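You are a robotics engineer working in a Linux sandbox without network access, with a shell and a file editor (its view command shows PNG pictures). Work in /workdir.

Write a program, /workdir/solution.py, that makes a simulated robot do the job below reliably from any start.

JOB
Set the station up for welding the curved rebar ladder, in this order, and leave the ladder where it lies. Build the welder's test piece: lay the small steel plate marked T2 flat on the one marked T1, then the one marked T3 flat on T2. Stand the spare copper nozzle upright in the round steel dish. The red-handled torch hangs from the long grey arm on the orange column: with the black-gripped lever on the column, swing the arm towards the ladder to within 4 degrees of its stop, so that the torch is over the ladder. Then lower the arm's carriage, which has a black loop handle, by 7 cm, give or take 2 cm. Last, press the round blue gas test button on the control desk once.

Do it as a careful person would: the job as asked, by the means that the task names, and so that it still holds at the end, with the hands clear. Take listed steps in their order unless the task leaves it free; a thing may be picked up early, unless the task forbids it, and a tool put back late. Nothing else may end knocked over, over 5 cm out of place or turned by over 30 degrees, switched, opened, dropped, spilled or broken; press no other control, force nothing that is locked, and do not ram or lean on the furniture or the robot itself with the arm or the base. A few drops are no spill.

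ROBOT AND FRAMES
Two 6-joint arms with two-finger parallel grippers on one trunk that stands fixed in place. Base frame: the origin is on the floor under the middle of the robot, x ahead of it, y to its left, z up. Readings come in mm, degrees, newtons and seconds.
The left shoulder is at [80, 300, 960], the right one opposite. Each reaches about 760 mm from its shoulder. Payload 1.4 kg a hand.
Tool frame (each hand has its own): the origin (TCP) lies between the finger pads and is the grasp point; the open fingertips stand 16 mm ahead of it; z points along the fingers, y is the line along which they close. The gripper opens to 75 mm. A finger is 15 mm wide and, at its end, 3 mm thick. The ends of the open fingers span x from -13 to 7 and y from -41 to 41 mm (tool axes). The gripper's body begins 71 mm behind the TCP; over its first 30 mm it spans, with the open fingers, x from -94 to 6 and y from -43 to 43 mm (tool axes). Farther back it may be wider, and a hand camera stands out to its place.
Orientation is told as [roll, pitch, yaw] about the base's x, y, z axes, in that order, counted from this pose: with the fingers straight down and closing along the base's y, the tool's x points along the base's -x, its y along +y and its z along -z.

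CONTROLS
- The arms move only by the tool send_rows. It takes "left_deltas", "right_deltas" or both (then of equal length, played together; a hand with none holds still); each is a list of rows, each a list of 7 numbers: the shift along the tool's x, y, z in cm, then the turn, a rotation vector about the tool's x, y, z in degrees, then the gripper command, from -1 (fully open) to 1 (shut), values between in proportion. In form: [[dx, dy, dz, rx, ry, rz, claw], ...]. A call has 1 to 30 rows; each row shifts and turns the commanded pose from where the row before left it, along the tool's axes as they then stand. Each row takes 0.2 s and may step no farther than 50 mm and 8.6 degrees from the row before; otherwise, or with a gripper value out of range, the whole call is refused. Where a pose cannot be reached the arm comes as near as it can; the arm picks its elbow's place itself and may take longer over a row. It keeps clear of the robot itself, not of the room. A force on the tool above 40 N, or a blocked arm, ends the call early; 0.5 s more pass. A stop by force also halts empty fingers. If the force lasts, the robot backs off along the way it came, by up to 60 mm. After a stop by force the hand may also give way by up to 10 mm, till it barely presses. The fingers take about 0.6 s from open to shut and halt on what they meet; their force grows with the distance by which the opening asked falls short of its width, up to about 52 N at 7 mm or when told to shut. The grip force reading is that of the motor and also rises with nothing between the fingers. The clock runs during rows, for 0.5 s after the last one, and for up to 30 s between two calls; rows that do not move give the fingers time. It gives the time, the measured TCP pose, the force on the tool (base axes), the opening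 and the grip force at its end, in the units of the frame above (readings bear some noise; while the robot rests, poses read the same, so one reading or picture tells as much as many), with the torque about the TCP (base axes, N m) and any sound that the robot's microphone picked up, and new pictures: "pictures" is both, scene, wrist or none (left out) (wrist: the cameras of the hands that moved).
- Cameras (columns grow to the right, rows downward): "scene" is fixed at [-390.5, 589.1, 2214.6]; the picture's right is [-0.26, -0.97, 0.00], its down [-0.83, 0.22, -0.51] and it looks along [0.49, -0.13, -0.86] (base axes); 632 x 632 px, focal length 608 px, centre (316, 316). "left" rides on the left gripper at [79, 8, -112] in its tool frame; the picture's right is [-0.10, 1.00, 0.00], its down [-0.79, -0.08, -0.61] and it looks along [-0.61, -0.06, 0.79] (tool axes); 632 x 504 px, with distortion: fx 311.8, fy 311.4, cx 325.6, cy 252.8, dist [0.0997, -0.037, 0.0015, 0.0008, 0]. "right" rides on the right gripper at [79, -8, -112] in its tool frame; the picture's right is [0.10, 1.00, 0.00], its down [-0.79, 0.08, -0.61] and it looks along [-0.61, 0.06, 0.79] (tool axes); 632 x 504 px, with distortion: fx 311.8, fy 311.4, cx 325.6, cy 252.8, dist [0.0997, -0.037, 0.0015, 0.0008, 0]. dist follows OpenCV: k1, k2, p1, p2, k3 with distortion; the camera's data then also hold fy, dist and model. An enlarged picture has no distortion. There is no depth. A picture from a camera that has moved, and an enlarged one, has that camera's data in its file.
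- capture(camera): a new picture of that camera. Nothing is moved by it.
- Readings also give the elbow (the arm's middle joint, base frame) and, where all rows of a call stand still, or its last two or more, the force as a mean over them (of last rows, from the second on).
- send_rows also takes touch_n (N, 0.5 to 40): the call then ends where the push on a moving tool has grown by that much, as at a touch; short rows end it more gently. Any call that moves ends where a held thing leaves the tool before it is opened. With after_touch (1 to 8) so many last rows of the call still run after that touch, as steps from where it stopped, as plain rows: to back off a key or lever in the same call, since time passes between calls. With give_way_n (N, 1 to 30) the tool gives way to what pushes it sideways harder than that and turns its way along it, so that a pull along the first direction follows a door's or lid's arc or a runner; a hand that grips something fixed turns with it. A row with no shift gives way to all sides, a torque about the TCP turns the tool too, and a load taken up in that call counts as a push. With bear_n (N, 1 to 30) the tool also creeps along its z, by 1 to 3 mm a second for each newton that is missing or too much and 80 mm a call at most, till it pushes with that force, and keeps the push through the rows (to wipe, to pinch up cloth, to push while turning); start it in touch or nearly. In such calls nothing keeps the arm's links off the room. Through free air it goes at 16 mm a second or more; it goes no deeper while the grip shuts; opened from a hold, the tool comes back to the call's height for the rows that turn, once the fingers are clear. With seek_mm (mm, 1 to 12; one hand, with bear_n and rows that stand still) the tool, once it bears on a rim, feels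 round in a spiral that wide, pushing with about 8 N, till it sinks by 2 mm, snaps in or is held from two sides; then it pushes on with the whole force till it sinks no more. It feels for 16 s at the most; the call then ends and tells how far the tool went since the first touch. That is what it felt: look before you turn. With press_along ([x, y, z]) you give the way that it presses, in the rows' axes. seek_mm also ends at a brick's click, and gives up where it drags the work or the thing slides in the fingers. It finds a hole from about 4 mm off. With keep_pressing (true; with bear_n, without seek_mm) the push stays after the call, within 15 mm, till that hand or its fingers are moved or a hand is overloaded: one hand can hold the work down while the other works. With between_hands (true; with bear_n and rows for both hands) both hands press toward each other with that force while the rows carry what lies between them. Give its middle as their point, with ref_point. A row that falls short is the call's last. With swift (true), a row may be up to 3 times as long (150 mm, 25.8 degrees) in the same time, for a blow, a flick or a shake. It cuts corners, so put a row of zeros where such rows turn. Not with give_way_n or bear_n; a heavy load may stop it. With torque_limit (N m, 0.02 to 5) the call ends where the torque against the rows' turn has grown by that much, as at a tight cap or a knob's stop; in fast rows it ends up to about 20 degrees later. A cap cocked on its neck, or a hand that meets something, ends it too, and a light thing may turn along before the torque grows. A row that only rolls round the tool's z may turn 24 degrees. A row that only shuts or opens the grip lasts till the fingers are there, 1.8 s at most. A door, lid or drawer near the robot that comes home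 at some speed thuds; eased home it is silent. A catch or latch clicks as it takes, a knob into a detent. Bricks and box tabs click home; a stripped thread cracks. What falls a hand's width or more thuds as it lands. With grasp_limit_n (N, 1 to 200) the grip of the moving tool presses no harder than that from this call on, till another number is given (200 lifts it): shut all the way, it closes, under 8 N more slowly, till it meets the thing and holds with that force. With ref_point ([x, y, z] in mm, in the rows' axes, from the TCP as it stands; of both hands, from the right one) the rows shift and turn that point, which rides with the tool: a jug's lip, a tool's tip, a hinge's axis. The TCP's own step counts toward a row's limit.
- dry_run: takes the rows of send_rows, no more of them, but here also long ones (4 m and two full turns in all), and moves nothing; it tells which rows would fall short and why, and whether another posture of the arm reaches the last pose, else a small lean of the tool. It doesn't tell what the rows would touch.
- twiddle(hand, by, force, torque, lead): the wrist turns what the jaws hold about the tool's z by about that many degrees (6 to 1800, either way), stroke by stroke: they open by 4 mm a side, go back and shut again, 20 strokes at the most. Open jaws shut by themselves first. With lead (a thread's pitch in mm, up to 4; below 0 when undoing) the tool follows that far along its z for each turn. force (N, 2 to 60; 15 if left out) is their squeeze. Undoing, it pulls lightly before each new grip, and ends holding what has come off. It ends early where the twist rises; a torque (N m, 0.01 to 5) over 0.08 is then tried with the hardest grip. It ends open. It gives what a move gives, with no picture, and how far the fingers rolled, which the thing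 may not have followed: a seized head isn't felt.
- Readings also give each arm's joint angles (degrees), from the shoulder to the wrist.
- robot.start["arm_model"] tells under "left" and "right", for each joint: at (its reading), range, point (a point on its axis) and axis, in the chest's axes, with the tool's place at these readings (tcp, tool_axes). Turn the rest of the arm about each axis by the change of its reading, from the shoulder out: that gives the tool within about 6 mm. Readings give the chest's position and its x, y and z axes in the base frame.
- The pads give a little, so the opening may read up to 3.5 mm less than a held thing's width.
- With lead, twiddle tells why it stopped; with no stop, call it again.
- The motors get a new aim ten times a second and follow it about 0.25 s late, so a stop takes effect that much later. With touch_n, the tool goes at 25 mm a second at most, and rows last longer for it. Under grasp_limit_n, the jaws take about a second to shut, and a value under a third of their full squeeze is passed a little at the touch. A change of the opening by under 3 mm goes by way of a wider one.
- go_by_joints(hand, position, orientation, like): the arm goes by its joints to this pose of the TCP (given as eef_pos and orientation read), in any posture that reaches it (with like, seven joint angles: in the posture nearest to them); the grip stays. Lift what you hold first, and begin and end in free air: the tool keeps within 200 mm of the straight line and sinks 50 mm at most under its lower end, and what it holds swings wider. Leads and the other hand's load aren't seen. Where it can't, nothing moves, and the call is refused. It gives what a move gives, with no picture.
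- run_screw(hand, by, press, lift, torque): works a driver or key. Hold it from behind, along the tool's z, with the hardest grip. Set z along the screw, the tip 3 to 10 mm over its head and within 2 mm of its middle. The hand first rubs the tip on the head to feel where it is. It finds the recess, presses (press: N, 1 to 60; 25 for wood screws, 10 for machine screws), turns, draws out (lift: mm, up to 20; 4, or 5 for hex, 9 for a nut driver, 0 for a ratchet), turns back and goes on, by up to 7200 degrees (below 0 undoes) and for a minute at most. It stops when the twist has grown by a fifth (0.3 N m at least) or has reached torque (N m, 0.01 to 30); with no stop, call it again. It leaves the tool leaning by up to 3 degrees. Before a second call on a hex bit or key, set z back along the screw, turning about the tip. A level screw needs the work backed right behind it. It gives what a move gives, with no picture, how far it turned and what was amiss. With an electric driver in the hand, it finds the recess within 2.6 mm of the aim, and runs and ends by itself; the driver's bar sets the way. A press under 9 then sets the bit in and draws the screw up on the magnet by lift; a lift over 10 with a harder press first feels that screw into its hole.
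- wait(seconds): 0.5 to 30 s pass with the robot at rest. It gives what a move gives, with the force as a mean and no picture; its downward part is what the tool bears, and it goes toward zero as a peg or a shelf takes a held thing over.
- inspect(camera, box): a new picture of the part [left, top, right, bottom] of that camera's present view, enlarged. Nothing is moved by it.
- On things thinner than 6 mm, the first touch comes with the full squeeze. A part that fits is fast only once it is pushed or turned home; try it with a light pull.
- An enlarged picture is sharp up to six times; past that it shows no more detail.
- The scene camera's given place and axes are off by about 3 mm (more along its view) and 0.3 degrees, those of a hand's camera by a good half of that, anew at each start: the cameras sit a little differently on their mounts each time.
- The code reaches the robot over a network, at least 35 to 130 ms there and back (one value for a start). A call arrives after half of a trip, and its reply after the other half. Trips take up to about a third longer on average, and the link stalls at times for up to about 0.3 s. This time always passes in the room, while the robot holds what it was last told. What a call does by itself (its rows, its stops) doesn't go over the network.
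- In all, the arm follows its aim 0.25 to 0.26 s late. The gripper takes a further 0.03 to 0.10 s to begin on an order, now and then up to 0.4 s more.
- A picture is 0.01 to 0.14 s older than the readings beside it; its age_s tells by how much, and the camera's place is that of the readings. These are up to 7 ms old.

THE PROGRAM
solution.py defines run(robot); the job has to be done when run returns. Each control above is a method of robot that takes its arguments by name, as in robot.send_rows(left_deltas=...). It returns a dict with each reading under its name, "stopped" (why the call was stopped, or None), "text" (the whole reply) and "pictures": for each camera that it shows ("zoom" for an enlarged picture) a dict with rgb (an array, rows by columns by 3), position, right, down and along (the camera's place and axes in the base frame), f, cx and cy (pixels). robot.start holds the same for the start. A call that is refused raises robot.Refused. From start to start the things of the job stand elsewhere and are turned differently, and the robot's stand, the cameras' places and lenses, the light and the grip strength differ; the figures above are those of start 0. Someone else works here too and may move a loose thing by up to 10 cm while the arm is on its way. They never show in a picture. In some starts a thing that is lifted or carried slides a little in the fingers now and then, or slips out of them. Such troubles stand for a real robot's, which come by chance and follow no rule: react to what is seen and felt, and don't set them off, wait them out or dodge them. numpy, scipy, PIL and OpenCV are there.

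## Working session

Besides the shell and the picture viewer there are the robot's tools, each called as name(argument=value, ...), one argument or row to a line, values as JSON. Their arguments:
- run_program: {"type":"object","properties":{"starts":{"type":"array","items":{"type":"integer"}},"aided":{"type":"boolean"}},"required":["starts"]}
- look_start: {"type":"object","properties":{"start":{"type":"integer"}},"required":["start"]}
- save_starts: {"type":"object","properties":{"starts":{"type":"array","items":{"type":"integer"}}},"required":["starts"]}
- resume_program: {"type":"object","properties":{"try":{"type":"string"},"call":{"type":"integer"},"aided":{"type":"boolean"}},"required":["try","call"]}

Start 0 reads:
time: 0.0
left_eef_pos: [305.7, 302.5, 1033.5]
left_orientation: [0.4, -0.2, -0.1]
left_contact_force: [-0.5, -0.2, 0.3]
left_ft_torque: [0.01, 0.01, -0.03]
left_grip_width: 75.3
left_grasp_force: 0.1
left_joint angles: [-0.2, 4.7, 0.0, 87.4, 87.7, 90.4, -0.3]
left_elbow: [100.6, 300.4, 1222.3]
right_eef_pos: [237.8, -463.7, 1034.8]
right_orientation: [-0.8, -0.3, -0.2]
right_contact_force: [-0.2, -0.8, 0.1]
right_ft_torque: [-0.02, 0.01, -0.02]
right_grip_width: 75.2
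right_grasp_force: 0.0
right_joint angles: [-36.2, 1.3, 0.0, 90.7, 87.3, 90.5, -36.0]
right_elbow: [79.6, -315.1, 1223.9]
chest position: [0.1, 0.1, 960.0]
chest axes: [[1.0, 0.0, 0.0], [0.0, 1.0, 0.0], [0.0, 0.0, 1.0]]
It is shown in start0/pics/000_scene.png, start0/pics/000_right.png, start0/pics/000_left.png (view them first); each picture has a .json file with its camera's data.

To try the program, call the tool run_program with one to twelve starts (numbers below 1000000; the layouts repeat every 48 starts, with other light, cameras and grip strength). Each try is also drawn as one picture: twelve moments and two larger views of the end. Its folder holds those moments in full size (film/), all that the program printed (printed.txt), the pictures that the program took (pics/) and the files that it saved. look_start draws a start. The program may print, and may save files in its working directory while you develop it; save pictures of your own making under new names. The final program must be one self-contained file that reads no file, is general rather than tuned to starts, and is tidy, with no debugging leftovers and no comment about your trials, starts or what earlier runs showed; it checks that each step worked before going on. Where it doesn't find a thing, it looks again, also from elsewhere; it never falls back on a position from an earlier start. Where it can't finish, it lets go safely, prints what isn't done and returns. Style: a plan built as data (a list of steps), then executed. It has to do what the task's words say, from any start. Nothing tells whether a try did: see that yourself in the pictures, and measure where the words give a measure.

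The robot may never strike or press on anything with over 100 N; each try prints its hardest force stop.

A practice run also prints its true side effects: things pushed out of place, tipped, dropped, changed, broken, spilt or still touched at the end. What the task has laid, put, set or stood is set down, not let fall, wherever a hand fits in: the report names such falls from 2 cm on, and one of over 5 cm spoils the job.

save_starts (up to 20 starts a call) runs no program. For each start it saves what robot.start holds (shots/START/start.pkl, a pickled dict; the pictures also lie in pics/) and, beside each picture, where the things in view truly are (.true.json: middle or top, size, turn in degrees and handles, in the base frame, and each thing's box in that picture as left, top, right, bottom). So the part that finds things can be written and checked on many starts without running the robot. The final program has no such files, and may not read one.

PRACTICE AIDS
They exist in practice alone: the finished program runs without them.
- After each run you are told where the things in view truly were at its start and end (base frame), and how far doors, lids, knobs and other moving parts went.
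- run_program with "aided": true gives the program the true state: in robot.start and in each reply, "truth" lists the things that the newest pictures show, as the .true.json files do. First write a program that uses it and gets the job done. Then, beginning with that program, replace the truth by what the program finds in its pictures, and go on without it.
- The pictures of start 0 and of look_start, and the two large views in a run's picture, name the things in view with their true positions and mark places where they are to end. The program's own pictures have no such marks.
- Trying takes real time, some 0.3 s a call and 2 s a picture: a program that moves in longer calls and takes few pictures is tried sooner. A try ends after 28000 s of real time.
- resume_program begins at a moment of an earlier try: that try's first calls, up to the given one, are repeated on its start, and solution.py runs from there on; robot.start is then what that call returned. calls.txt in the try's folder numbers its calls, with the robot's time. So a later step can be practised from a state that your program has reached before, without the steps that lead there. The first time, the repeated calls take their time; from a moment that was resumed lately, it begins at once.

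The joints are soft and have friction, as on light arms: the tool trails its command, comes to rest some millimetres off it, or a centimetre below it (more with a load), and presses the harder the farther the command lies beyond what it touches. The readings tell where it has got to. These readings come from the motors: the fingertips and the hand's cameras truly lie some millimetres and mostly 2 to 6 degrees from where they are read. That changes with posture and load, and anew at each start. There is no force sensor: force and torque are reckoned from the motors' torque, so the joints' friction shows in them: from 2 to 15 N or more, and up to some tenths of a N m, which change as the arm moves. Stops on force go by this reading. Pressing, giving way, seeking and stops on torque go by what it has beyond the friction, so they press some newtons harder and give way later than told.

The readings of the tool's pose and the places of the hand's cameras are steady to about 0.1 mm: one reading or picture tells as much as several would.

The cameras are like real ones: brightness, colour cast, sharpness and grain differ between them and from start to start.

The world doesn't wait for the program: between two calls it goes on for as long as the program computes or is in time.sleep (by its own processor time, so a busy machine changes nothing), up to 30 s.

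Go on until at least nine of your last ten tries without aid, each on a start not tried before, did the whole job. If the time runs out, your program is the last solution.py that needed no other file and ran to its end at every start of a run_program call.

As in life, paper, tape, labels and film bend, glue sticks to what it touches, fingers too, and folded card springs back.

```bash
cd /workdir; ls -laR . | head -50; cat start0/pics/*.json; nproc; python3 -c "import cv2, scipy, numpy; print(cv2.__version__, scipy.__version__, numpy.__version__)"
```

```text
.:
total 16
drwxr-xr-x  4 agent agent 4096 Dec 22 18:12 .
drwxr-xr-x 22 root  root  4096 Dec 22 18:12 ..
drwxr-xr-x  2 agent agent 4096 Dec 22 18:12 pics
drwxr-xr-x  3 agent agent 4096 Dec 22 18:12 start0

./pics:
total 8
drwxr-xr-x 2 agent agent 4096 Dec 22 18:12 .
drwxr-xr-x 4 agent agent 4096 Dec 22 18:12 ..

./start0:
total 12
drwxr-xr-x 3 agent agent 4096 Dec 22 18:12 .
drwxr-xr-x 4 agent agent 4096 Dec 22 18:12 ..
drwxr-xr-x 2 agent agent 4096 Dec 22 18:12 pics

./start0/pics:
total 1296
drwxr-xr-x 2 agent agent   4096 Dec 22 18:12 .
drwxr-xr-x 3 agent agent   4096 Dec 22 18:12 ..
-rw-r--r-- 1 agent agent    272 Jan  1  1970 000_left.json
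-rw-r--r-- 1 agent agent 356589 Jan  1  1970 000_left.png
-rw-r--r-- 1 agent agent    274 Jan  1  1970 000_right.json
-rw-r--r-- 1 agent agent 342710 Jan  1  1970 000_right.png
-rw-r--r-- 1 agent agent    198 Jan  1  1970 000_scene.json
-rw-r--r-- 1 agent agent 601221 Jan  1  1970 000_scene.png
{"position": [226.1, 309.3, 1146.1], "right": [0.0994, 0.995, 0.0108], "down": [0.7851, -0.085, 0.6135], "along": [0.6113, -0.0526, -0.7896], "f": 311.8, "cx": 325.6, "cy": 252.8, "fy": 311.4, "dist": [0.0997, -0.037, 0.0015, 0.0008, 0], "model": "radial", "age_s": 0.022}{"position": [158.8, -470.6, 1147.0], "right": [-0.0935, 0.9955, -0.0116], "down": [0.7848, 0.081, 0.6144], "along": [0.6126, 0.0483, -0.7889], "f": 311.8, "cx": 325.6, "cy": 252.8, "fy": 311.4, "dist": [0.0997, -0.037, 0.0015, 0.0008, 0], "model": "radial", "age_s": 0.025}{"position": [-390.5, 589.1, 2214.6], "right": [-0.2576, -0.9663, 0.0], "down": [-0.8331, 0.2221, -0.5065], "along": [0.4894, -0.1305, -0.8622], "f": 608.1, "cx": 316.0, "cy": 316.0, "age_s": 0.064}2
4.12.0 1.16.1 2.3.5
```

View /workdir/start0/pics/000_scene.png

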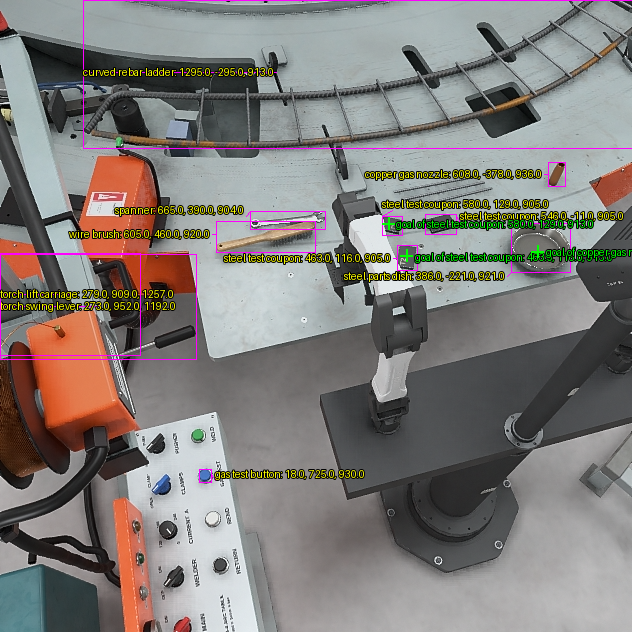

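View /workdir/start0/pics/000_right.png

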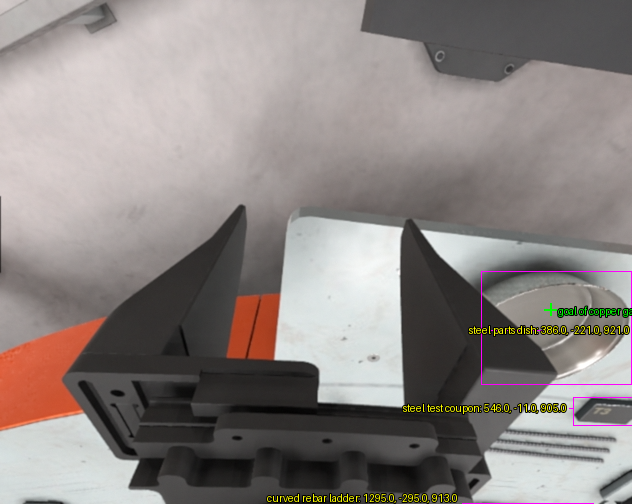

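View /workdir/start0/pics/000_left.png

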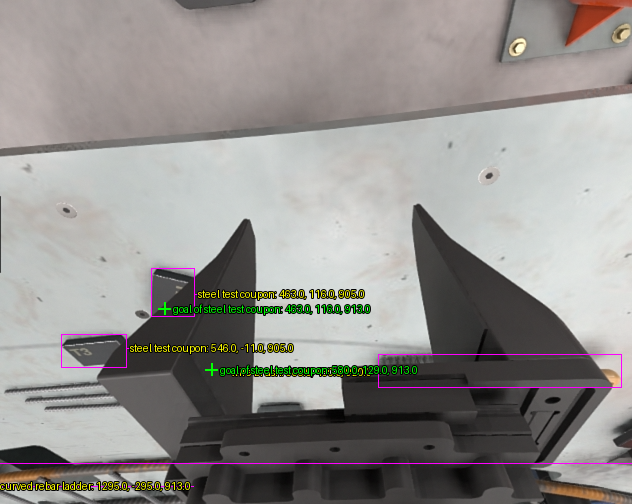

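save_starts(
  starts=[0,1,2,3,4,5,6,7,8,9,10,11,12,13,14,15,16,17,18,19],
)

```text
shots/0: start.pkl, pics/000_scene.true.json, pics/000_right.true.json, pics/000_left.true.json
shots/1: start.pkl, pics/000_scene.true.json, pics/000_right.true.json, pics/000_left.true.json
shots/2: start.pkl, pics/000_scene.true.json, pics/000_right.true.json, pics/000_left.true.json
shots/3: start.pkl, pics/000_scene.true.json, pics/000_right.true.json, pics/000_left.true.json
shots/4: start.pkl, pics/000_scene.true.json, pics/000_right.true.json, pics/000_left.true.json
shots/5: start.pkl, pics/000_scene.true.json, pics/000_right.true.json, pics/000_left.true.json
shots/6: start.pkl, pics/000_scene.true.json, pics/000_right.true.json, pics/000_left.true.json
shots/7: start.pkl, pics/000_scene.true.json, pics/000_right.true.json, pics/000_left.true.json
shots/8: start.pkl, pics/000_scene.true.json, pics/000_right.true.json, pics/000_left.true.json
shots/9: start.pkl, pics/000_scene.true.json, pics/000_right.true.json, pics/000_left.true.json
shots/10: start.pkl, pics/000_scene.true.json, pics/000_right.true.json, pics/000_left.true.json
shots/11: start.pkl, pics/000_scene.true.json, pics/000_right.true.json, pics/000_left.true.json
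shots/12: start.pkl, pics/000_scene.true.json, pics/000_right.true.json, pics/000_left.true.json
shots/13: start.pkl, pics/000_scene.true.json, pics/000_right.true.json, pics/000_left.true.json
shots/14: start.pkl, pics/000_scene.true.json, pics/000_right.true.json, pics/000_left.true.json
shots/15: start.pkl, pics/000_scene.true.json, pics/000_right.true.json, pics/000_left.true.json
shots/16: start.pkl, pics/000_scene.true.json, pics/000_right.true.json, pics/000_left.true.json
shots/17: start.pkl, pics/000_scene.true.json, pics/000_right.true.json, pics/000_left.true.json
shots/18: start.pkl, pics/000_scene.true.json, pics/000_right.true.json, pics/000_left.true.json
shots/19: start.pkl, pics/000_scene.true.json, pics/000_right.true.json, pics/000_left.true.json
```

look_start(
  start=1,
)

```text
time: 0.0
left_eef_pos: [397.6, 303.2, 885.5]
left_orientation: [0.5, -0.2, 0.1]
left_contact_force: [0.3, 1.1, 0.2]
left_ft_torque: [0.0, -0.02, 0.0]
left_grip_width: 75.1
left_grasp_force: 0.1
left_joint angles: [-0.3, 26.7, 0.0, 93.2, 60.0, 90.5, -0.2]
left_elbow: [200.7, 299.0, 1196.6]
right_eef_pos: [306.6, -299.1, 884.1]
right_orientation: [0.0, -0.2, 0.5]
right_contact_force: [0.1, 0.4, 0.6]
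right_ft_torque: [-0.01, 0.0, -0.02]
right_grip_width: 75.0
right_grasp_force: 0.0
right_joint angles: [0.3, 8.0, 0.0, 118.3, 53.5, 90.0, -0.2]
right_elbow: [117.6, -299.7, 1219.8]
chest position: [-0.0, 0.1, 960.0]
chest axes: [[1.0, 0.0, 0.0], [0.0, 1.0, 0.0], [0.0, 0.0, 1.0]]
pictures: runs/002_start1/pics/000_scene.png, runs/002_start1/pics/000_right.png, runs/002_start1/pics/000_left.png
```

```bash
cd /workdir; ls shots/0 shots/0/pics; cat shots/0/pics/000_scene.true.json; echo; python3 -c "
import pickle
d=pickle.load(open('shots/0/start.pkl','rb'))
for k,v in d.items():
    if k=='pictures':
        for c,p in v.items(): print(c,{kk:(vv if kk!='rgb' else vv.shape) for kk,vv in p.items()})
    else: print(k,':',v)
"
```

```text
shots/0:
pics
start.pkl

shots/0/pics:
000_left.json
000_left.png
000_left.true.json
000_right.json
000_right.png
000_right.true.json
000_scene.json
000_scene.png
000_scene.true.json
{"time_s": 0.0, "things": [{"name": "steel test coupon", "centre": [463.0, 116.0, 905.0], "size": [70.0, 45.0, 10.0], "yaw": -26.0, "tilt": 0, "foot_top_z": [900.0, 910.0], "box": [397, 245, 417, 270]}, {"name": "steel test coupon", "centre": [580.0, 129.0, 905.0], "size": [70.0, 45.0, 10.0], "yaw": 60.0, "tilt": 0, "foot_top_z": [900.0, 910.0], "box": [382, 216, 402, 235]}, {"name": "steel test coupon", "centre": [546.0, -11.0, 905.0], "size": [70.0, 45.0, 10.0], "yaw": 93.0, "tilt": 0, "foot_top_z": [900.0, 910.0], "box": [425, 214, 456, 234]}, {"name": "copper gas nozzle", "centre": [608.0, -378.0, 936.0], "size": [26.0, 26.0, 73.0], "yaw": -23.0, "tilt": 0, "foot_top_z": [900.0, 973.0], "box": [548, 162, 565, 186]}, {"name": "steel parts dish", "centre": [386.0, -221.0, 921.0], "size": [150.0, 146.0, 42.0], "yaw": -178.0, "tilt": 0, "foot_top_z": [900.0,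 942.0], "box": [511, 223, 570, 272]}, {"name": "torch swing lever", "centre": [273.0, 952.0, 1192.0], "handles": [[305.0, 726.0, 1035.0]], "moves": "turns", "axis": [0.0, 0.0, 1.0], "pivot": [272.0, 959.0, 1000.0], "now": 25.0, "shut_open": [0.0, 32.0], "box": [0, 254, 196, 359]}, {"name": "torch lift carriage", "centre": [279.0, 909.0, 1257.0], "handles": [[298.0, 771.0, 1256.0]], "moves": "slides", "axis": [0.0, 0.0, 1.0], "now": 90.0, "shut_open": [-8.0, 100.0], "box": [0, 253, 140, 355]}, {"name": "gas test button", "centre": [18.0, 725.0, 930.0], "handles": [[18.0, 725.0, 935.0]], "moves": "slides", "axis": [0.0, 0.0, -1.0], "now": -0.0, "shut_open": [0.0, 5.0], "box": [199, 469, 211, 482]}, {"name": "curved rebar ladder", "centre": [1295.0, -295.0, 913.0], "size": [813.0, 2421.0, 35.0], "yaw": 180.0, "tilt": 0, "foot_top_z": [895.0, 931.0], "box": [83, 0, 632, 148]}, {"name": "wire brush", "centre": [605.0, 460.0, 920.0], "size": [266.0, 30.0, 40.0], "yaw": -87.0, "tilt": 0, "foot_top_z": [900.0, 940.0], "handles": [[601.0, 536.0, 933.0]], "box": [216, 221, 315, 252]}, {"name": "spanner", "centre": [665.0, 390.0, 904.0], "size": [205.0, 37.0, 11.0], "yaw": -96.0, "tilt": 1, "foot_top_z": [898.0, 911.0], "handles": [[664.0, 389.0, 904.0]], "box": [250, 211, 325, 229]}]}
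stopped : None
text : time: 0.0
left_eef_pos: [305.7, 302.5, 1033.5]
left_orientation: [0.4, -0.2, -0.1]
left_contact_force: [-0.5, -0.2, 0.3]
left_ft_torque: [0.01, 0.01, -0.03]
left_grip_width: 75.3
left_grasp_force: 0.1
left_joint angles: [-0.2, 4.7, 0.0, 87.4, 87.7, 90.4, -0.3]
left_elbow: [100.6, 300.4, 1222.3]
right_eef_pos: [237.8, -463.7, 1034.8]
right_orientation: [-0.8, -0.3, -0.2]
right_contact_force: [-0.2, -0.8, 0.1]
right_ft_torque: [-0.02, 0.01, -0.02]
right_grip_width: 75.2
right_grasp_force: 0.0
right_joint angles: [-36.2, 1.3, 0.0, 90.7, 87.3, 90.5, -36.0]
right_elbow: [79.6, -315.1, 1223.9]
chest position: [0.1, 0.1, 960.0]
chest axes: [[1.0, 0.0, 0.0], [0.0, 1.0, 0.0], [0.0, 0.0, 1.0]]
time : 0.0
left_eef_pos : [305.7, 302.5, 1033.5]
left_orientation : [0.4, -0.2, -0.1]
left_contact_force : [-0.5, -0.2, 0.3]
left_ft_torque : [0.01, 0.01, -0.03]
left_grip_width : 75.3
left_grasp_force : 0.1
left_joint angles : [-0.2, 4.7, 0.0, 87.4, 87.7, 90.4, -0.3]
left_elbow : [100.6, 300.4, 1222.3]
right_eef_pos : [237.8, -463.7, 1034.8]
right_orientation : [-0.8, -0.3, -0.2]
right_contact_force : [-0.2, -0.8, 0.1]
right_ft_torque : [-0.02, 0.01, -0.02]
right_grip_width : 75.2
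right_grasp_force : 0.0
right_joint angles : [-36.2, 1.3, 0.0, 90.7, 87.3, 90.5, -36.0]
right_elbow : [79.6, -315.1, 1223.9]
chest position : [0.1, 0.1, 960.0]
chest axes : [[1.0, 0.0, 0.0], [0.0, 1.0, 0.0], [0.0, 0.0, 1.0]]
scene {'position': array([-390.5,  589.1, 2214.6]), 'right': array([-0.2576, -0.9663,  0.    ]), 'down': array([-0.8331,  0.2221, -0.5065]), 'along': array([ 0.4894, -0.1305, -0.8622]), 'f': 608.1, 'cx': 316.0, 'cy': 316.0, 'age_s': 0.064, 'rgb': (632, 632, 3)}
right {'position': array([ 158.8, -470.6, 1147. ]), 'right': array([-0.0935,  0.9955, -0.0116]), 'down': array([0.7848, 0.081 , 0.6144]), 'along': array([ 0.6126,  0.0483, -0.7889]), 'f': 311.8, 'cx': 325.6, 'cy': 252.8, 'fy': 311.4, 'dist': array([ 0.0997, -0.037 ,  0.0015,  0.0008,  0.    ]), 'model': 'radial', 'age_s': 0.025, 'rgb': (504, 632, 3)}
left {'position': array([ 226.1,  309.3, 1146.1]), 'right': array([0.0994, 0.995 , 0.0108]), 'down': array([ 0.7851, -0.085 ,  0.6135]), 'along': array([ 0.6113, -0.0526, -0.7896]), 'f': 311.8, 'cx': 325.6, 'cy': 252.8, 'fy': 311.4, 'dist': array([ 0.0997, -0.037 ,  0.0015,  0.0008,  0.    ]), 'model': 'radial', 'age_s': 0.022, 'rgb': (504, 632, 3)}
arm_model : {'left': {'at': [-0.23, 4.73, 0.0, 87.39, 87.68, 90.4, -0.29], 'range': [[-148.0, 173.0], [-88.0, 118.0], [0.0, 0.0], [2.0, 175.0], [-88.0, 88.0], [2.0, 178.0], [-118.0, 118.0]], 'point': [[60.0, 300.0, -40.9], [80.0, 300.1, 0.0], [80.0, 300.1, 0.0], [101.7, 300.1, 263.1], [348.8, 301.1, 314.0], [388.6, 301.3, 240.2], [349.2, 301.4, 204.7]], 'axis': [[0.0, 0.0, -1.0], [-0.004, 1.0, 0.0], [0.0, 0.0, 0.0], [-0.004, 1.0, 0.0], [-0.004, 1.0, 0.0], [1.0, 0.004, 0.0037], [-0.0037, -0.007, 1.0]], 'slides': [False, False, False, False, False, False, False], 'tcp': [305.7, 302.4, 73.6], 'tool_axes':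 [[-1.0, 0.0011, -0.0036], [0.0011, 1.0, 0.007], [0.0037, 0.007, -1.0]]}, 'right': {'at': [-36.17, 1.27, 0.0, 90.73, 87.28, 90.51, -35.98], 'range': [[-148.0, 173.0], [-88.0, 118.0], [0.0, 0.0], [2.0, 175.0], [-88.0, 88.0], [2.0, 178.0], [-118.0, 118.0]], 'point': [[60.0, -300.0, -40.9], [76.2, -311.8, 0.0], [76.2, -311.8, 0.0], [80.9, -315.2, 263.9], [280.2, -461.0, 315.4], [312.9, -484.8, 241.9], [281.2, -462.1, 206.1]], 'axis': [[0.0, 0.0, 1.0], [0.5901, 0.8073, 0.0], [0.0, 0.0, 0.0], [0.5901, 0.8073, 0.0], [0.5901, 0.8073, 0.0], [-0.8072, 0.5901, -0.0127], [0.005, -0.0147, -0.9999]], 'slides': [False, False, False, False, False, False, False], 'tcp': [237.8, -463.8, 74.9], 'tool_axes': [[-1.0, 0.0033, -0.0051], [0.0034, 0.9999, -0.0147], [0.005, -0.0147, -0.9999]]}}
```

View /workdir/runs/002_start1/pics/000_scene.png

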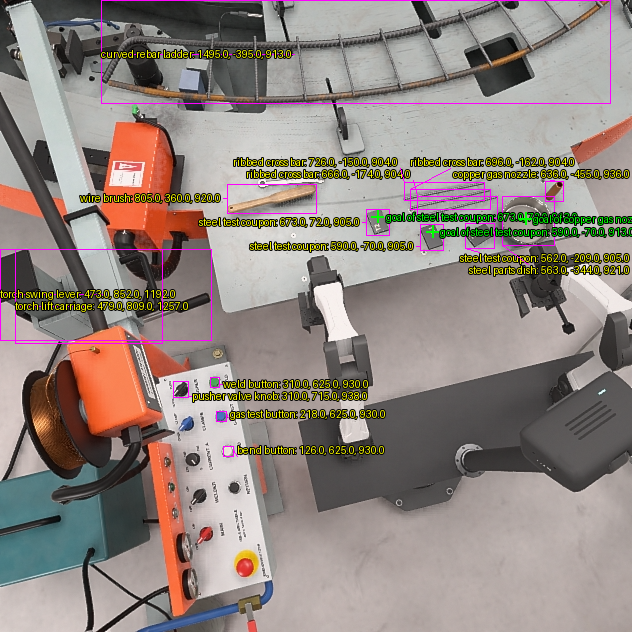

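save_starts(
  starts=[20,21,22,23,24,25,26,27,28,29,30,31,32,33,34,35],
)

```text
shots/20: start.pkl, pics/000_scene.true.json, pics/000_right.true.json, pics/000_left.true.json
shots/21: start.pkl, pics/000_scene.true.json, pics/000_right.true.json, pics/000_left.true.json
shots/22: start.pkl, pics/000_scene.true.json, pics/000_right.true.json, pics/000_left.true.json
shots/23: start.pkl, pics/000_scene.true.json, pics/000_right.true.json, pics/000_left.true.json
shots/24: start.pkl, pics/000_scene.true.json, pics/000_right.true.json, pics/000_left.true.json
shots/25: start.pkl, pics/000_scene.true.json, pics/000_right.true.json, pics/000_left.true.json
shots/26: start.pkl, pics/000_scene.true.json, pics/000_right.true.json, pics/000_left.true.json
shots/27: start.pkl, pics/000_scene.true.json, pics/000_right.true.json, pics/000_left.true.json
shots/28: start.pkl, pics/000_scene.true.json, pics/000_right.true.json, pics/000_left.true.json
shots/29: start.pkl, pics/000_scene.true.json, pics/000_right.true.json, pics/000_left.true.json
shots/30: start.pkl, pics/000_scene.true.json, pics/000_right.true.json, pics/000_left.true.json
shots/31: start.pkl, pics/000_scene.true.json, pics/000_right.true.json, pics/000_left.true.json
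shots/32: start.pkl, pics/000_scene.true.json, pics/000_right.true.json, pics/000_left.true.json
shots/33: start.pkl, pics/000_scene.true.json, pics/000_right.true.json, pics/000_left.true.json
shots/34: start.pkl, pics/000_scene.true.json, pics/000_right.true.json, pics/000_left.true.json
shots/35: start.pkl, pics/000_scene.true.json, pics/000_right.true.json, pics/000_left.true.json
```

```bash
cd /workdir; cat > tab.py <<'E'
import pickle,json,glob,numpy as np
for s in range(36):
    d=pickle.load(open(f'shots/{s}/start.pkl','rb'))
    things={}
    allt=[]
    for c in ['scene','left','right']:
        t=json.load(open(f'shots/{s}/pics/000_{c}.true.json'))['things']
        for x in t:
            key=(x['name'],tuple(x['centre']))
            if key not in things: things[key]=x
    p=d['pictures']['scene']
    print('==',s,'cam',p['position'],p['along'],p['right'][2],p['f'],p['rgb'].shape,'L',d['left_eef_pos'],'R',d['right_eef_pos'],d['chest position'])
    for k,x in things.items():
        if x['name'] in('steel test coupon','copper gas nozzle','steel parts dish'):
            print('   ',x['name'][-6:],x['centre'],x['size'],x['yaw'],x['tilt'])
        elif x['name'] in('torch swing lever','torch lift carriage','gas test button'):
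            print('   ',x['name'][-8:],x['centre'],x['handles'],x.get('pivot'),x['now'],x['shut_open'],x['axis'])
E
python3 tab.py | head -150
```

```text
== 0 cam [-390.5  589.1 2214.6] [ 0.4894 -0.1305 -0.8622] 0.0 608.1 (632, 632, 3) L [305.7, 302.5, 1033.5] R [237.8, -463.7, 1034.8] [0.1, 0.1, 960.0]
    coupon [463.0, 116.0, 905.0] [70.0, 45.0, 10.0] -26.0 0
    coupon [580.0, 129.0, 905.0] [70.0, 45.0, 10.0] 60.0 0
    coupon [546.0, -11.0, 905.0] [70.0, 45.0, 10.0] 93.0 0
    nozzle [608.0, -378.0, 936.0] [26.0, 26.0, 73.0] -23.0 0
    s dish [386.0, -221.0, 921.0] [150.0, 146.0, 42.0] -178.0 0
    ng lever [273.0, 952.0, 1192.0] [[305.0, 726.0, 1035.0]] [272.0, 959.0, 1000.0] 25.0 [0.0, 32.0] [0.0, 0.0, 1.0]
    carriage [279.0, 909.0, 1257.0] [[298.0, 771.0, 1256.0]] None 90.0 [-8.0, 100.0] [0.0, 0.0, 1.0]
    t button [18.0, 725.0, 930.0] [[18.0, 725.0, 935.0]] None -0.0 [0.0, 5.0] [0.0, 0.0, -1.0]
== 1 cam [  40.9  415.2 2335.1] [ 0.2576 -0.0631 -0.9642] 0.0 529.0 (632, 632, 3) L [397.6, 303.2, 885.5] R [306.6, -299.1, 884.1] [-0.0, 0.1, 960.0]
    coupon [673.0, 72.0, 905.0] [70.0, 45.0, 10.0] 5.0 0
    coupon [590.0, -70.0, 905.0] [70.0, 45.0, 10.0] -174.0 0
    coupon [562.0, -209.0, 905.0] [70.0, 45.0, 10.0] -70.0 0
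    nozzle [636.0, -455.0, 936.0] [26.0, 26.0, 73.0] 126.0 0
    s dish [563.0, -344.0, 921.0] [150.0, 146.0, 42.0] -2.0 0
    ng lever [473.0, 852.0, 1192.0] [[505.0, 626.0, 1035.0]] [472.0, 859.0, 1000.0] 25.0 [0.0, 32.0] [0.0, 0.0, 1.0]
    carriage [479.0, 809.0, 1257.0] [[498.0, 671.0, 1256.0]] None 90.0 [-8.0, 100.0] [0.0, 0.0, 1.0]
    t button [218.0, 625.0, 930.0] [[218.0, 625.0, 935.0]] None -0.0 [0.0, 5.0] [0.0, 0.0, -1.0]
== 2 cam [ 924.6 -355.1 2040.1] [-0.4969  0.4093 -0.7652] 0.0 494.4 (632, 632, 3) L [304.4, 300.4, 1033.1] R [244.0, -468.9, 1034.4] [0.0, 0.1, 960.0]
    coupon [538.0, 213.0, 905.0] [70.0, 45.0, 10.0] -8.0 0
    coupon [549.0, 94.0, 905.0] [70.0, 45.0, 10.0] -30.0 0
    coupon [436.0, -20.0, 905.0] [70.0, 45.0, 10.0] -121.0 0
    nozzle [525.0, -424.0, 936.0] [26.0, 26.0, 73.0] 133.0 0
    s dish [501.0, -190.0, 921.0] [150.0, 146.0, 42.0] 116.0 0
    ng lever [273.0, 952.0, 1192.0] [[305.0, 726.0, 1035.0]] [272.0, 959.0, 1000.0] 25.0 [0.0, 32.0] [0.0, 0.0, 1.0]
    carriage [279.0, 909.0, 1257.0] [[298.0, 771.0, 1256.0]] None 90.0 [-8.0, 100.0] [0.0, 0.0, 1.0]
    t button [18.0, 725.0, 930.0] [[18.0, 725.0, 935.0]] None -0.0 [0.0, 5.0] [0.0, 0.0, -1.0]
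== 3 cam [1465.4  868.9 2013.8] [-0.7331 -0.3882 -0.5584] 0.0 619.9 (632, 632, 3) L [306.7, 300.0, 1032.7] R [237.1, -462.6, 1034.9] [-0.0, -0.0, 960.0]
    coupon [495.0, 304.0, 905.0] [70.0, 45.0, 10.0] -137.0 0
    coupon [389.0, 84.0, 905.0] [70.0, 45.0, 10.0] 46.0 0
    coupon [486.0, -59.0, 905.0] [70.0, 45.0, 10.0] 54.0 0
    nozzle [587.0, -384.0, 936.0] [26.0, 26.0, 73.0] -117.0 0
    s dish [611.0, -218.0, 921.0] [150.0, 146.0, 42.0] 38.0 0
    ng lever [273.0, 952.0, 1192.0] [[305.0, 726.0, 1035.0]] [272.0, 959.0, 1000.0] 25.0 [0.0, 32.0] [0.0, 0.0, 1.0]
    carriage [279.0, 909.0, 1257.0] [[298.0, 771.0, 1256.0]] None 90.0 [-8.0, 100.0] [0.0, 0.0, 1.0]
    t button [18.0, 725.0, 930.0] [[18.0, 725.0, 935.0]] None -0.0 [0.0, 5.0] [0.0, 0.0, -1.0]
== 4 cam [1205.5  807.4 1891. ] [-0.6556 -0.465  -0.595 ] 0.0 491.0 (632, 632, 3) L [397.5, 302.6, 885.5] R [397.1, -297.5, 884.7] [0.0, -0.1, 959.9]
    coupon [603.0, -9.0, 905.0] [70.0, 45.0, 10.0] -129.0 0
    coupon [633.0, -184.0, 905.0] [70.0, 45.0, 10.0] -52.0 0
    coupon [547.0, -163.0, 905.0] [70.0, 45.0, 10.0] -74.0 0
    nozzle [711.0, -454.0, 936.0] [26.0, 26.0, 73.0] -15.0 0
    s dish [579.0, -365.0, 921.0] [150.0, 146.0, 42.0] 173.0 0
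    ng lever [423.0, 902.0, 1192.0] [[455.0, 676.0, 1035.0]] [422.0, 909.0, 1000.0] 25.0 [0.0, 32.0] [0.0, 0.0, 1.0]
    carriage [429.0, 859.0, 1257.0] [[448.0, 721.0, 1256.0]] None 90.0 [-8.0, 100.0] [0.0, 0.0, 1.0]
    t button [168.0, 675.0, 930.0] [[168.0, 675.0, 935.0]] None -0.0 [0.0, 5.0] [0.0, 0.0, -1.0]
== 5 cam [ 154.  -319.2 2341.7] [ 0.1934  0.1015 -0.9759] 0.0 496.6 (632, 632, 3) L [302.4, 245.6, 885.8] R [307.6, -299.0, 884.4] [-0.2, 0.2, 959.9]
    coupon [621.0, -338.0, 905.0] [70.0, 45.0, 10.0] -134.0 0
    coupon [416.0, -401.0, 905.0] [70.0, 45.0, 10.0] -82.0 0
    coupon [290.0, -571.0, 905.0] [70.0, 45.0, 10.0] -61.0 0
    nozzle [29.0, -790.0, 936.0] [26.0, 26.0, 73.0] -113.0 0
    s dish [256.0, -870.0, 921.0] [150.0, 146.0, 42.0] -46.0 0
    ng lever [867.0, 197.0, 1192.0] [[729.0, 15.0, 1035.0]] [871.0, 203.0, 1000.0] 25.0 [0.0, 32.0] [0.0, 0.0, 1.0]
    carriage [840.0, 162.0, 1257.0] [[756.0, 51.0, 1256.0]] None 90.0 [-8.0, 100.0] [0.0, 0.0, 1.0]
    t button [525.0, 217.0, 930.0] [[525.0, 217.0, 935.0]] None -0.0 [0.0, 5.0] [0.0, 0.0, -1.0]
== 6 cam [ 955.3  831.5 2132.7] [-0.4794 -0.4177 -0.7718] 0.0 489.2 (632, 632, 3) L [303.1, 300.5, 1032.1] R [236.8, -462.3, 1034.0] [-0.0, -0.0, 960.0]
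    coupon [665.0, 115.0, 905.0] [70.0, 45.0, 10.0] 170.0 0
    coupon [502.0, -44.0, 905.0] [70.0, 45.0, 10.0] 144.0 0
    coupon [599.0, -8.0, 905.0] [70.0, 45.0, 10.0] 7.0 0
    nozzle [716.0, -419.0, 936.0] [26.0, 26.0, 73.0] -172.0 0
    s dish [586.0, -221.0, 921.0] [150.0, 146.0, 42.0] 99.0 0
    ng lever [273.0, 952.0, 1192.0] [[305.0, 726.0, 1035.0]] [272.0, 959.0, 1000.0] 25.0 [0.0, 32.0] [0.0, 0.0, 1.0]
    carriage [279.0, 909.0, 1257.0] [[298.0, 771.0, 1256.0]] None 90.0 [-8.0, 100.0] [0.0, 0.0, 1.0]
    t button [18.0, 725.0, 930.0] [[18.0, 725.0, 935.0]] None -0.0 [0.0, 5.0] [0.0, 0.0, -1.0]
== 7 cam [1454.9    4.8 1863. ] [-0.7883  0.0666 -0.6116] 0.0 452.4 (632, 632, 3) L [393.9, 302.7, 886.3] R [396.4, -297.7, 884.3] [-0.1, -0.1, 960.2]
    coupon [563.0, 137.0, 905.0] [70.0, 45.0, 10.0] -162.0 0
    coupon [492.0, -71.0, 905.0] [70.0, 45.0, 10.0] -40.0 0
    coupon [507.0, -192.0, 905.0] [70.0, 45.0, 10.0] -166.0 0
    nozzle [603.0, -472.0, 936.0] [26.0, 26.0, 73.0] 61.0 0
    s dish [746.0, -453.0, 921.0] [150.0, 146.0, 42.0] 140.0 0
    ng lever [423.0, 902.0, 1192.0] [[455.0, 676.0, 1035.0]] [422.0, 909.0, 1000.0] 25.0 [0.0, 32.0] [0.0, 0.0, 1.0]
    carriage [429.0, 859.0, 1257.0] [[448.0, 721.0, 1256.0]] None 90.0 [-8.0, 100.0] [0.0, 0.0, 1.0]
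    t button [168.0, 675.0, 930.0] [[168.0, 675.0, 935.0]] None -0.0 [0.0, 5.0] [0.0, 0.0, -1.0]
== 8 cam [ 607.7 -208.  2285.3] [-0.1411  0.3012 -0.9431] 0.0 453.2 (632, 632, 3) L [397.7, 302.4, 885.9] R [398.0, -299.5, 884.4] [0.0, -0.0, 960.1]
    coupon [559.0, 119.0, 905.0] [70.0, 45.0, 10.0] -91.0 0
    coupon [622.0, -111.0, 905.0] [70.0, 45.0, 10.0] -121.0 0
    coupon [634.0, -190.0, 905.0] [70.0, 45.0, 10.0] -180.0 0
    nozzle [521.0, -482.0, 936.0] [26.0, 26.0, 73.0] 152.0 0
    s dish [598.0, -335.0, 921.0] [150.0, 146.0, 42.0] -58.0 0
    ng lever [473.0, 852.0, 1192.0] [[505.0, 626.0, 1035.0]] [472.0, 859.0, 1000.0] 25.0 [0.0, 32.0] [0.0, 0.0, 1.0]
    carriage [479.0, 809.0, 1257.0] [[498.0, 671.0, 1256.0]] None 90.0 [-8.0, 100.0] [0.0, 0.0, 1.0]
    t button [218.0, 625.0, 930.0] [[218.0, 625.0, 935.0]] None -0.0 [0.0, 5.0] [0.0, 0.0, -1.0]
== 9 cam [-403.  -746.  1865.5] [ 0.6944  0.3621 -0.6219] 0.0 575.9 (632, 632, 3) L [298.7, 244.7, 890.0] R [299.0, -244.4, 884.4] [-0.0, 0.0, 960.0]
    coupon [517.0, -240.0, 905.0] [70.0, 45.0, 10.0] 127.0 0
    coupon [453.0, -402.0, 905.0] [70.0, 45.0, 10.0] -102.0 0
    coupon [335.0, -564.0, 905.0] [70.0, 45.0, 10.0] -39.0 0
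    nozzle [269.0, -838.0, 936.0] [26.0, 26.0, 73.0] -168.0 0
    s dish [184.0, -591.0, 921.0] [150.0, 146.0, 42.0] 141.0 0
    ng lever [831.0, 233.0, 1192.0] [[694.0, 51.0, 1035.0]] [835.0, 238.0, 1000.0] 25.0 [0.0, 32.0] [0.0, 0.0, 1.0]
    carriage [805.0, 198.0, 1257.0] [[721.0, 87.0, 1256.0]] None 90.0 [-8.0, 100.0] [0.0, 0.0, 1.0]
    t button [490.0, 252.0, 930.0] [[490.0, 252.0, 935.0]] None -0.0 [0.0, 5.0] [0.0, 0.0, -1.0]
== 10 cam [1199.2  822.2 1768.1] [-0.6653 -0.5274 -0.5285] 0.0 498.8 (632, 632, 3) L [399.7, 303.6, 885.6] R [399.4, -300.2, 884.3] [-0.1, 0.0, 960.1]
    coupon [560.0, 104.0, 905.0] [70.0, 45.0, 10.0] 111.0 0
    coupon [556.0, -47.0, 905.0] [70.0, 45.0, 10.0] 18.0 0
    coupon [540.0, -172.0, 905.0] [70.0, 45.0, 10.0] -129.0 0
    nozzle [719.0, -464.0, 936.0] [26.0, 26.0, 73.0] 27.0 0
    s dish [566.0, -447.0, 921.0] [150.0, 146.0, 42.0] -78.0 0
    ng lever [473.0, 852.0, 1192.0] [[505.0, 626.0, 1035.0]] [472.0, 859.0, 1000.0] 25.0 [0.0, 32.0] [0.0, 0.0, 1.0]
    carriage [479.0, 809.0, 1257.0] [[498.0, 671.0, 1256.0]] None 90.0 [-8.0, 100.0] [0.0, 0.0, 1.0]
    t button [218.0, 625.0, 930.0] [[218.0, 625.0, 935.0]] None -0.0 [0.0, 5.0] [0.0, 0.0, -1.0]
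== 11 cam [ 639.8 -104.6 2313.9] [-0.1812 -0.0319 -0.9829] 0.0 525.7 (632, 632, 3) L [299.3, 243.7, 884.9] R [194.2, -522.8, 980.3] [-0.1, 0.1, 960.0]
    coupon [519.0, -345.0, 905.0] [70.0, 45.0, 10.0] -163.0 0
    coupon [467.0, -547.0, 905.0] [70.0, 45.0, 10.0] -109.0 0
    coupon [318.0, -544.0, 905.0] [70.0, 45.0, 10.0] -138.0 0
    nozzle [264.0, -854.0, 936.0] [26.0, 26.0, 73.0] 46.0 0
    s dish [153.0, -763.0, 921.0] [150.0, 146.0, 42.0] 62.0 0
    ng lever [867.0, 197.0, 1192.0] [[729.0, 15.0, 1035.0]] [871.0, 203.0, 1000.0] 25.0 [0.0, 32.0] [0.0, 0.0, 1.0]
    carriage [840.0, 162.0, 1257.0] [[756.0, 51.0, 1256.0]] None 90.0 [-8.0, 100.0] [0.0, 0.0, 1.0]
    t button [525.0, 217.0, 930.0] [[525.0, 217.0, 935.0]] None -0.0 [0.0, 5.0] [0.0, 0.0, -1.0]
== 12 cam [1164.   181.7 2175.3] [-0.6129 -0.0039 -0.7901] 0.0 465.2 (632, 632, 3) L [306.0, 302.3, 1033.0] R [237.2, -462.3, 1034.5] [0.0, 0.0, 960.0]
    coupon [542.0, 123.0, 905.0] [70.0, 45.0, 10.0] 130.0 0
    coupon [637.0, 35.0, 905.0] [70.0, 45.0, 10.0] -8.0 0
    coupon [470.0, -67.0, 905.0] [70.0, 45.0, 10.0] 134.0 0
    nozzle [675.0, -481.0, 936.0] [26.0, 26.0, 73.0] -180.0 0
    s dish [668.0, -344.0, 921.0] [150.0, 146.0, 42.0] 111.0 0
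    ng lever [273.0, 952.0, 1192.0] [[305.0, 726.0, 1035.0]] [272.0, 959.0, 1000.0] 25.0 [0.0, 32.0] [0.0, 0.0, 1.0]
    carriage [279.0, 909.0, 1257.0] [[298.0, 771.0, 1256.0]] None 90.0 [-8.0, 100.0] [0.0, 0.0, 1.0]
    t button [18.0, 725.0, 930.0] [[18.0, 725.0, 935.0]] None -0.0 [0.0, 5.0] [0.0, 0.0, -1.0]
== 13 cam [   41.  -1191.1  1797.7] [ 0.2661  0.7148 -0.6468] 0.0 456.6 (632, 632, 3) L [299.7, 245.2, 885.9] R [190.4, -523.8, 980.1] [0.1, -0.1, 960.0]
    coupon [487.0, -441.0, 905.0] [70.0, 45.0, 10.0] 11.0 0
    coupon [472.0, -558.0, 905.0] [70.0, 45.0, 10.0] -11.0 0
    coupon [356.0, -629.0, 905.0] [70.0, 45.0, 10.0] -82.0 0
    nozzle [48.0, -840.0, 936.0] [26.0, 26.0, 73.0] 112.0 0
    s dish [174.0, -679.0, 921.0] [150.0, 146.0, 42.0] -17.0 0
    ng lever [867.0, 197.0, 1192.0] [[729.0, 15.0, 1035.0]] [871.0, 203.0, 1000.0] 25.0 [0.0, 32.0] [0.0, 0.0, 1.0]
    carriage [840.0, 162.0, 1257.0] [[756.0, 51.0, 1256.0]] None 90.0 [-8.0, 100.0] [0.0, 0.0, 1.0]
    t button [525.0, 217.0, 930.0] [[525.0, 217.0, 935.0]] None -0.0 [0.0, 5.0] [0.0, 0.0, -1.0]
== 14 cam [ 746.9 -549.2 2074.1] [-0.2712  0.5117 -0.8152] 0.0 438.1 (632, 632, 3) L [399.3, 303.2, 886.1] R [308.5, -298.9, 884.6] [-0.0, -0.1, 960.0]
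    coupon [630.0, 175.0, 905.0] [70.0, 45.0, 10.0] -121.0 0
    coupon [533.0, -115.0, 905.0] [70.0, 45.0, 10.0] 169.0 0
    coupon [568.0, -203.0, 905.0] [70.0, 45.0, 10.0] 153.0 0
    nozzle [635.0, -470.0, 936.0] [26.0, 26.0, 73.0] -126.0 0
    s dish [560.0, -350.0, 921.0] [150.0, 146.0, 42.0] 180.0 0
    ng lever [473.0, 852.0, 1192.0] [[505.0, 626.0, 1035.0]] [472.0, 859.0, 1000.0] 25.0 [0.0, 32.0] [0.0, 0.0, 1.0]
    carriage [479.0, 809.0, 1257.0] [[498.0, 671.0, 1256.0]] None 90.0 [-8.0, 100.0] [0.0, 0.0, 1.0]
    t button [218.0, 625.0, 930.0] [[218.0, 625.0, 935.0]] None -0.0 [0.0, 5.0] [0.0, 0.0, -1.0]
== 15 cam [  178.6 -1396.7  2115.1] [ 0.1092  0.7274 -0.6775] 0.0 642.5 (632, 632, 3) L [299.4, 246.2, 884.7] R [196.4, -521.0, 984.2] [-0.0, 0.0, 960.1]
    coupon [481.0, -472.0, 905.0] [70.0, 45.0, 10.0] -59.0 0
    coupon [406.0, -413.0, 905.0] [70.0, 45.0, 10.0] 118.0 0
    coupon [337.0, -559.0, 905.0] [70.0, 45.0, 10.0] 98.0 0
    nozzle [49.0, -805.0, 936.0] [26.0, 26.0, 73.0] 109.0 0
    s dish [218.0, -701.0, 921.0] [150.0, 146.0, 42.0] -25.0 0
    ng lever [867.0, 197.0, 1192.0] [[729.0, 15.0, 1035.0]] [871.0, 203.0, 1000.0] 25.0 [0.0, 32.0] [0.0, 0.0, 1.0]
    carriage [840.0, 162.0, 1257.0] [[756.0, 51.0, 1256.0]] None 90.0 [-8.0, 100.0] [0.0, 0.0, 1.0]
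    t button [525.0, 217.0, 930.0] [[525.0, 217.0, 935.0]] None -0.0 [0.0, 5.0] [0.0, 0.0, -1.0]
== 16 cam [ 378.1 -400.7 2288.2] [ 0.0396  0.2218 -0.9743] 0.0 517.0 (632, 632, 3) L [307.4, 302.3, 885.7] R [222.3, -501.2, 981.5] [-0.1, -0.1, 959.8]
    coupon [508.0, -291.0, 905.0] [70.0, 45.0, 10.0] 100.0 0
    coupon [450.0, -528.0, 905.0] [70.0, 45.0, 10.0] 26.0 0
    coupon [359.0, -613.0, 905.0] [70.0, 45.0, 10.0] 36.0 0
    nozzle [62.0, -649.0, 936.0] [26.0, 26.0, 73.0] -107.0 0
    s dish [211.0, -566.0, 921.0] [150.0, 146.0, 42.0] -61.0 0Traceback (most recent call last):
  File "/workdir/tab.py", line 15, in <module>
    print('   ',x['name'][-6:],x['centre'],x['size'],x['yaw'],x['tilt'])
    ~~~~~^^^^^^^^^^^^^^^^^^^^^^^^^^^^^^^^^^^^^^^^^^^^^^^^^^^^^^^^^^^^^^^
BrokenPipeError: [Errno 32] Broken pipe
```

```bash
cd /workdir; cat > mont.py <<'E'
import sys,numpy as np,cv2
def mont(files,cols,out,scale=1.0):
    ims=[cv2.imread(f) for f in files]
    ims=[cv2.resize(i,None,fx=scale,fy=scale,interpolation=cv2.INTER_AREA if scale<1 else cv2.INTER_CUBIC) for i in ims]
    h=max(i.shape[0] for i in ims);w=max(i.shape[1] for i in ims)
    rows=(len(ims)+cols-1)//cols
    M=np.zeros((rows*h,cols*w,3),np.uint8)
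    for k,i in enumerate(ims):
        M[(k//cols)*h:(k//cols)*h+i.shape[0],(k%cols)*w:(k%cols)*w+i.shape[1]]=i
    cv2.imwrite(out,M)
if __name__=='__main__':
    mont(sys.argv[4:],int(sys.argv[1]),sys.argv[3],float(sys.argv[2]))
E
mkdir -p v; python3 mont.py 3 1 v/m1.png shots/{2,3,4,5,6,7}/pics/000_scene.png
```

```text
(no output)
```

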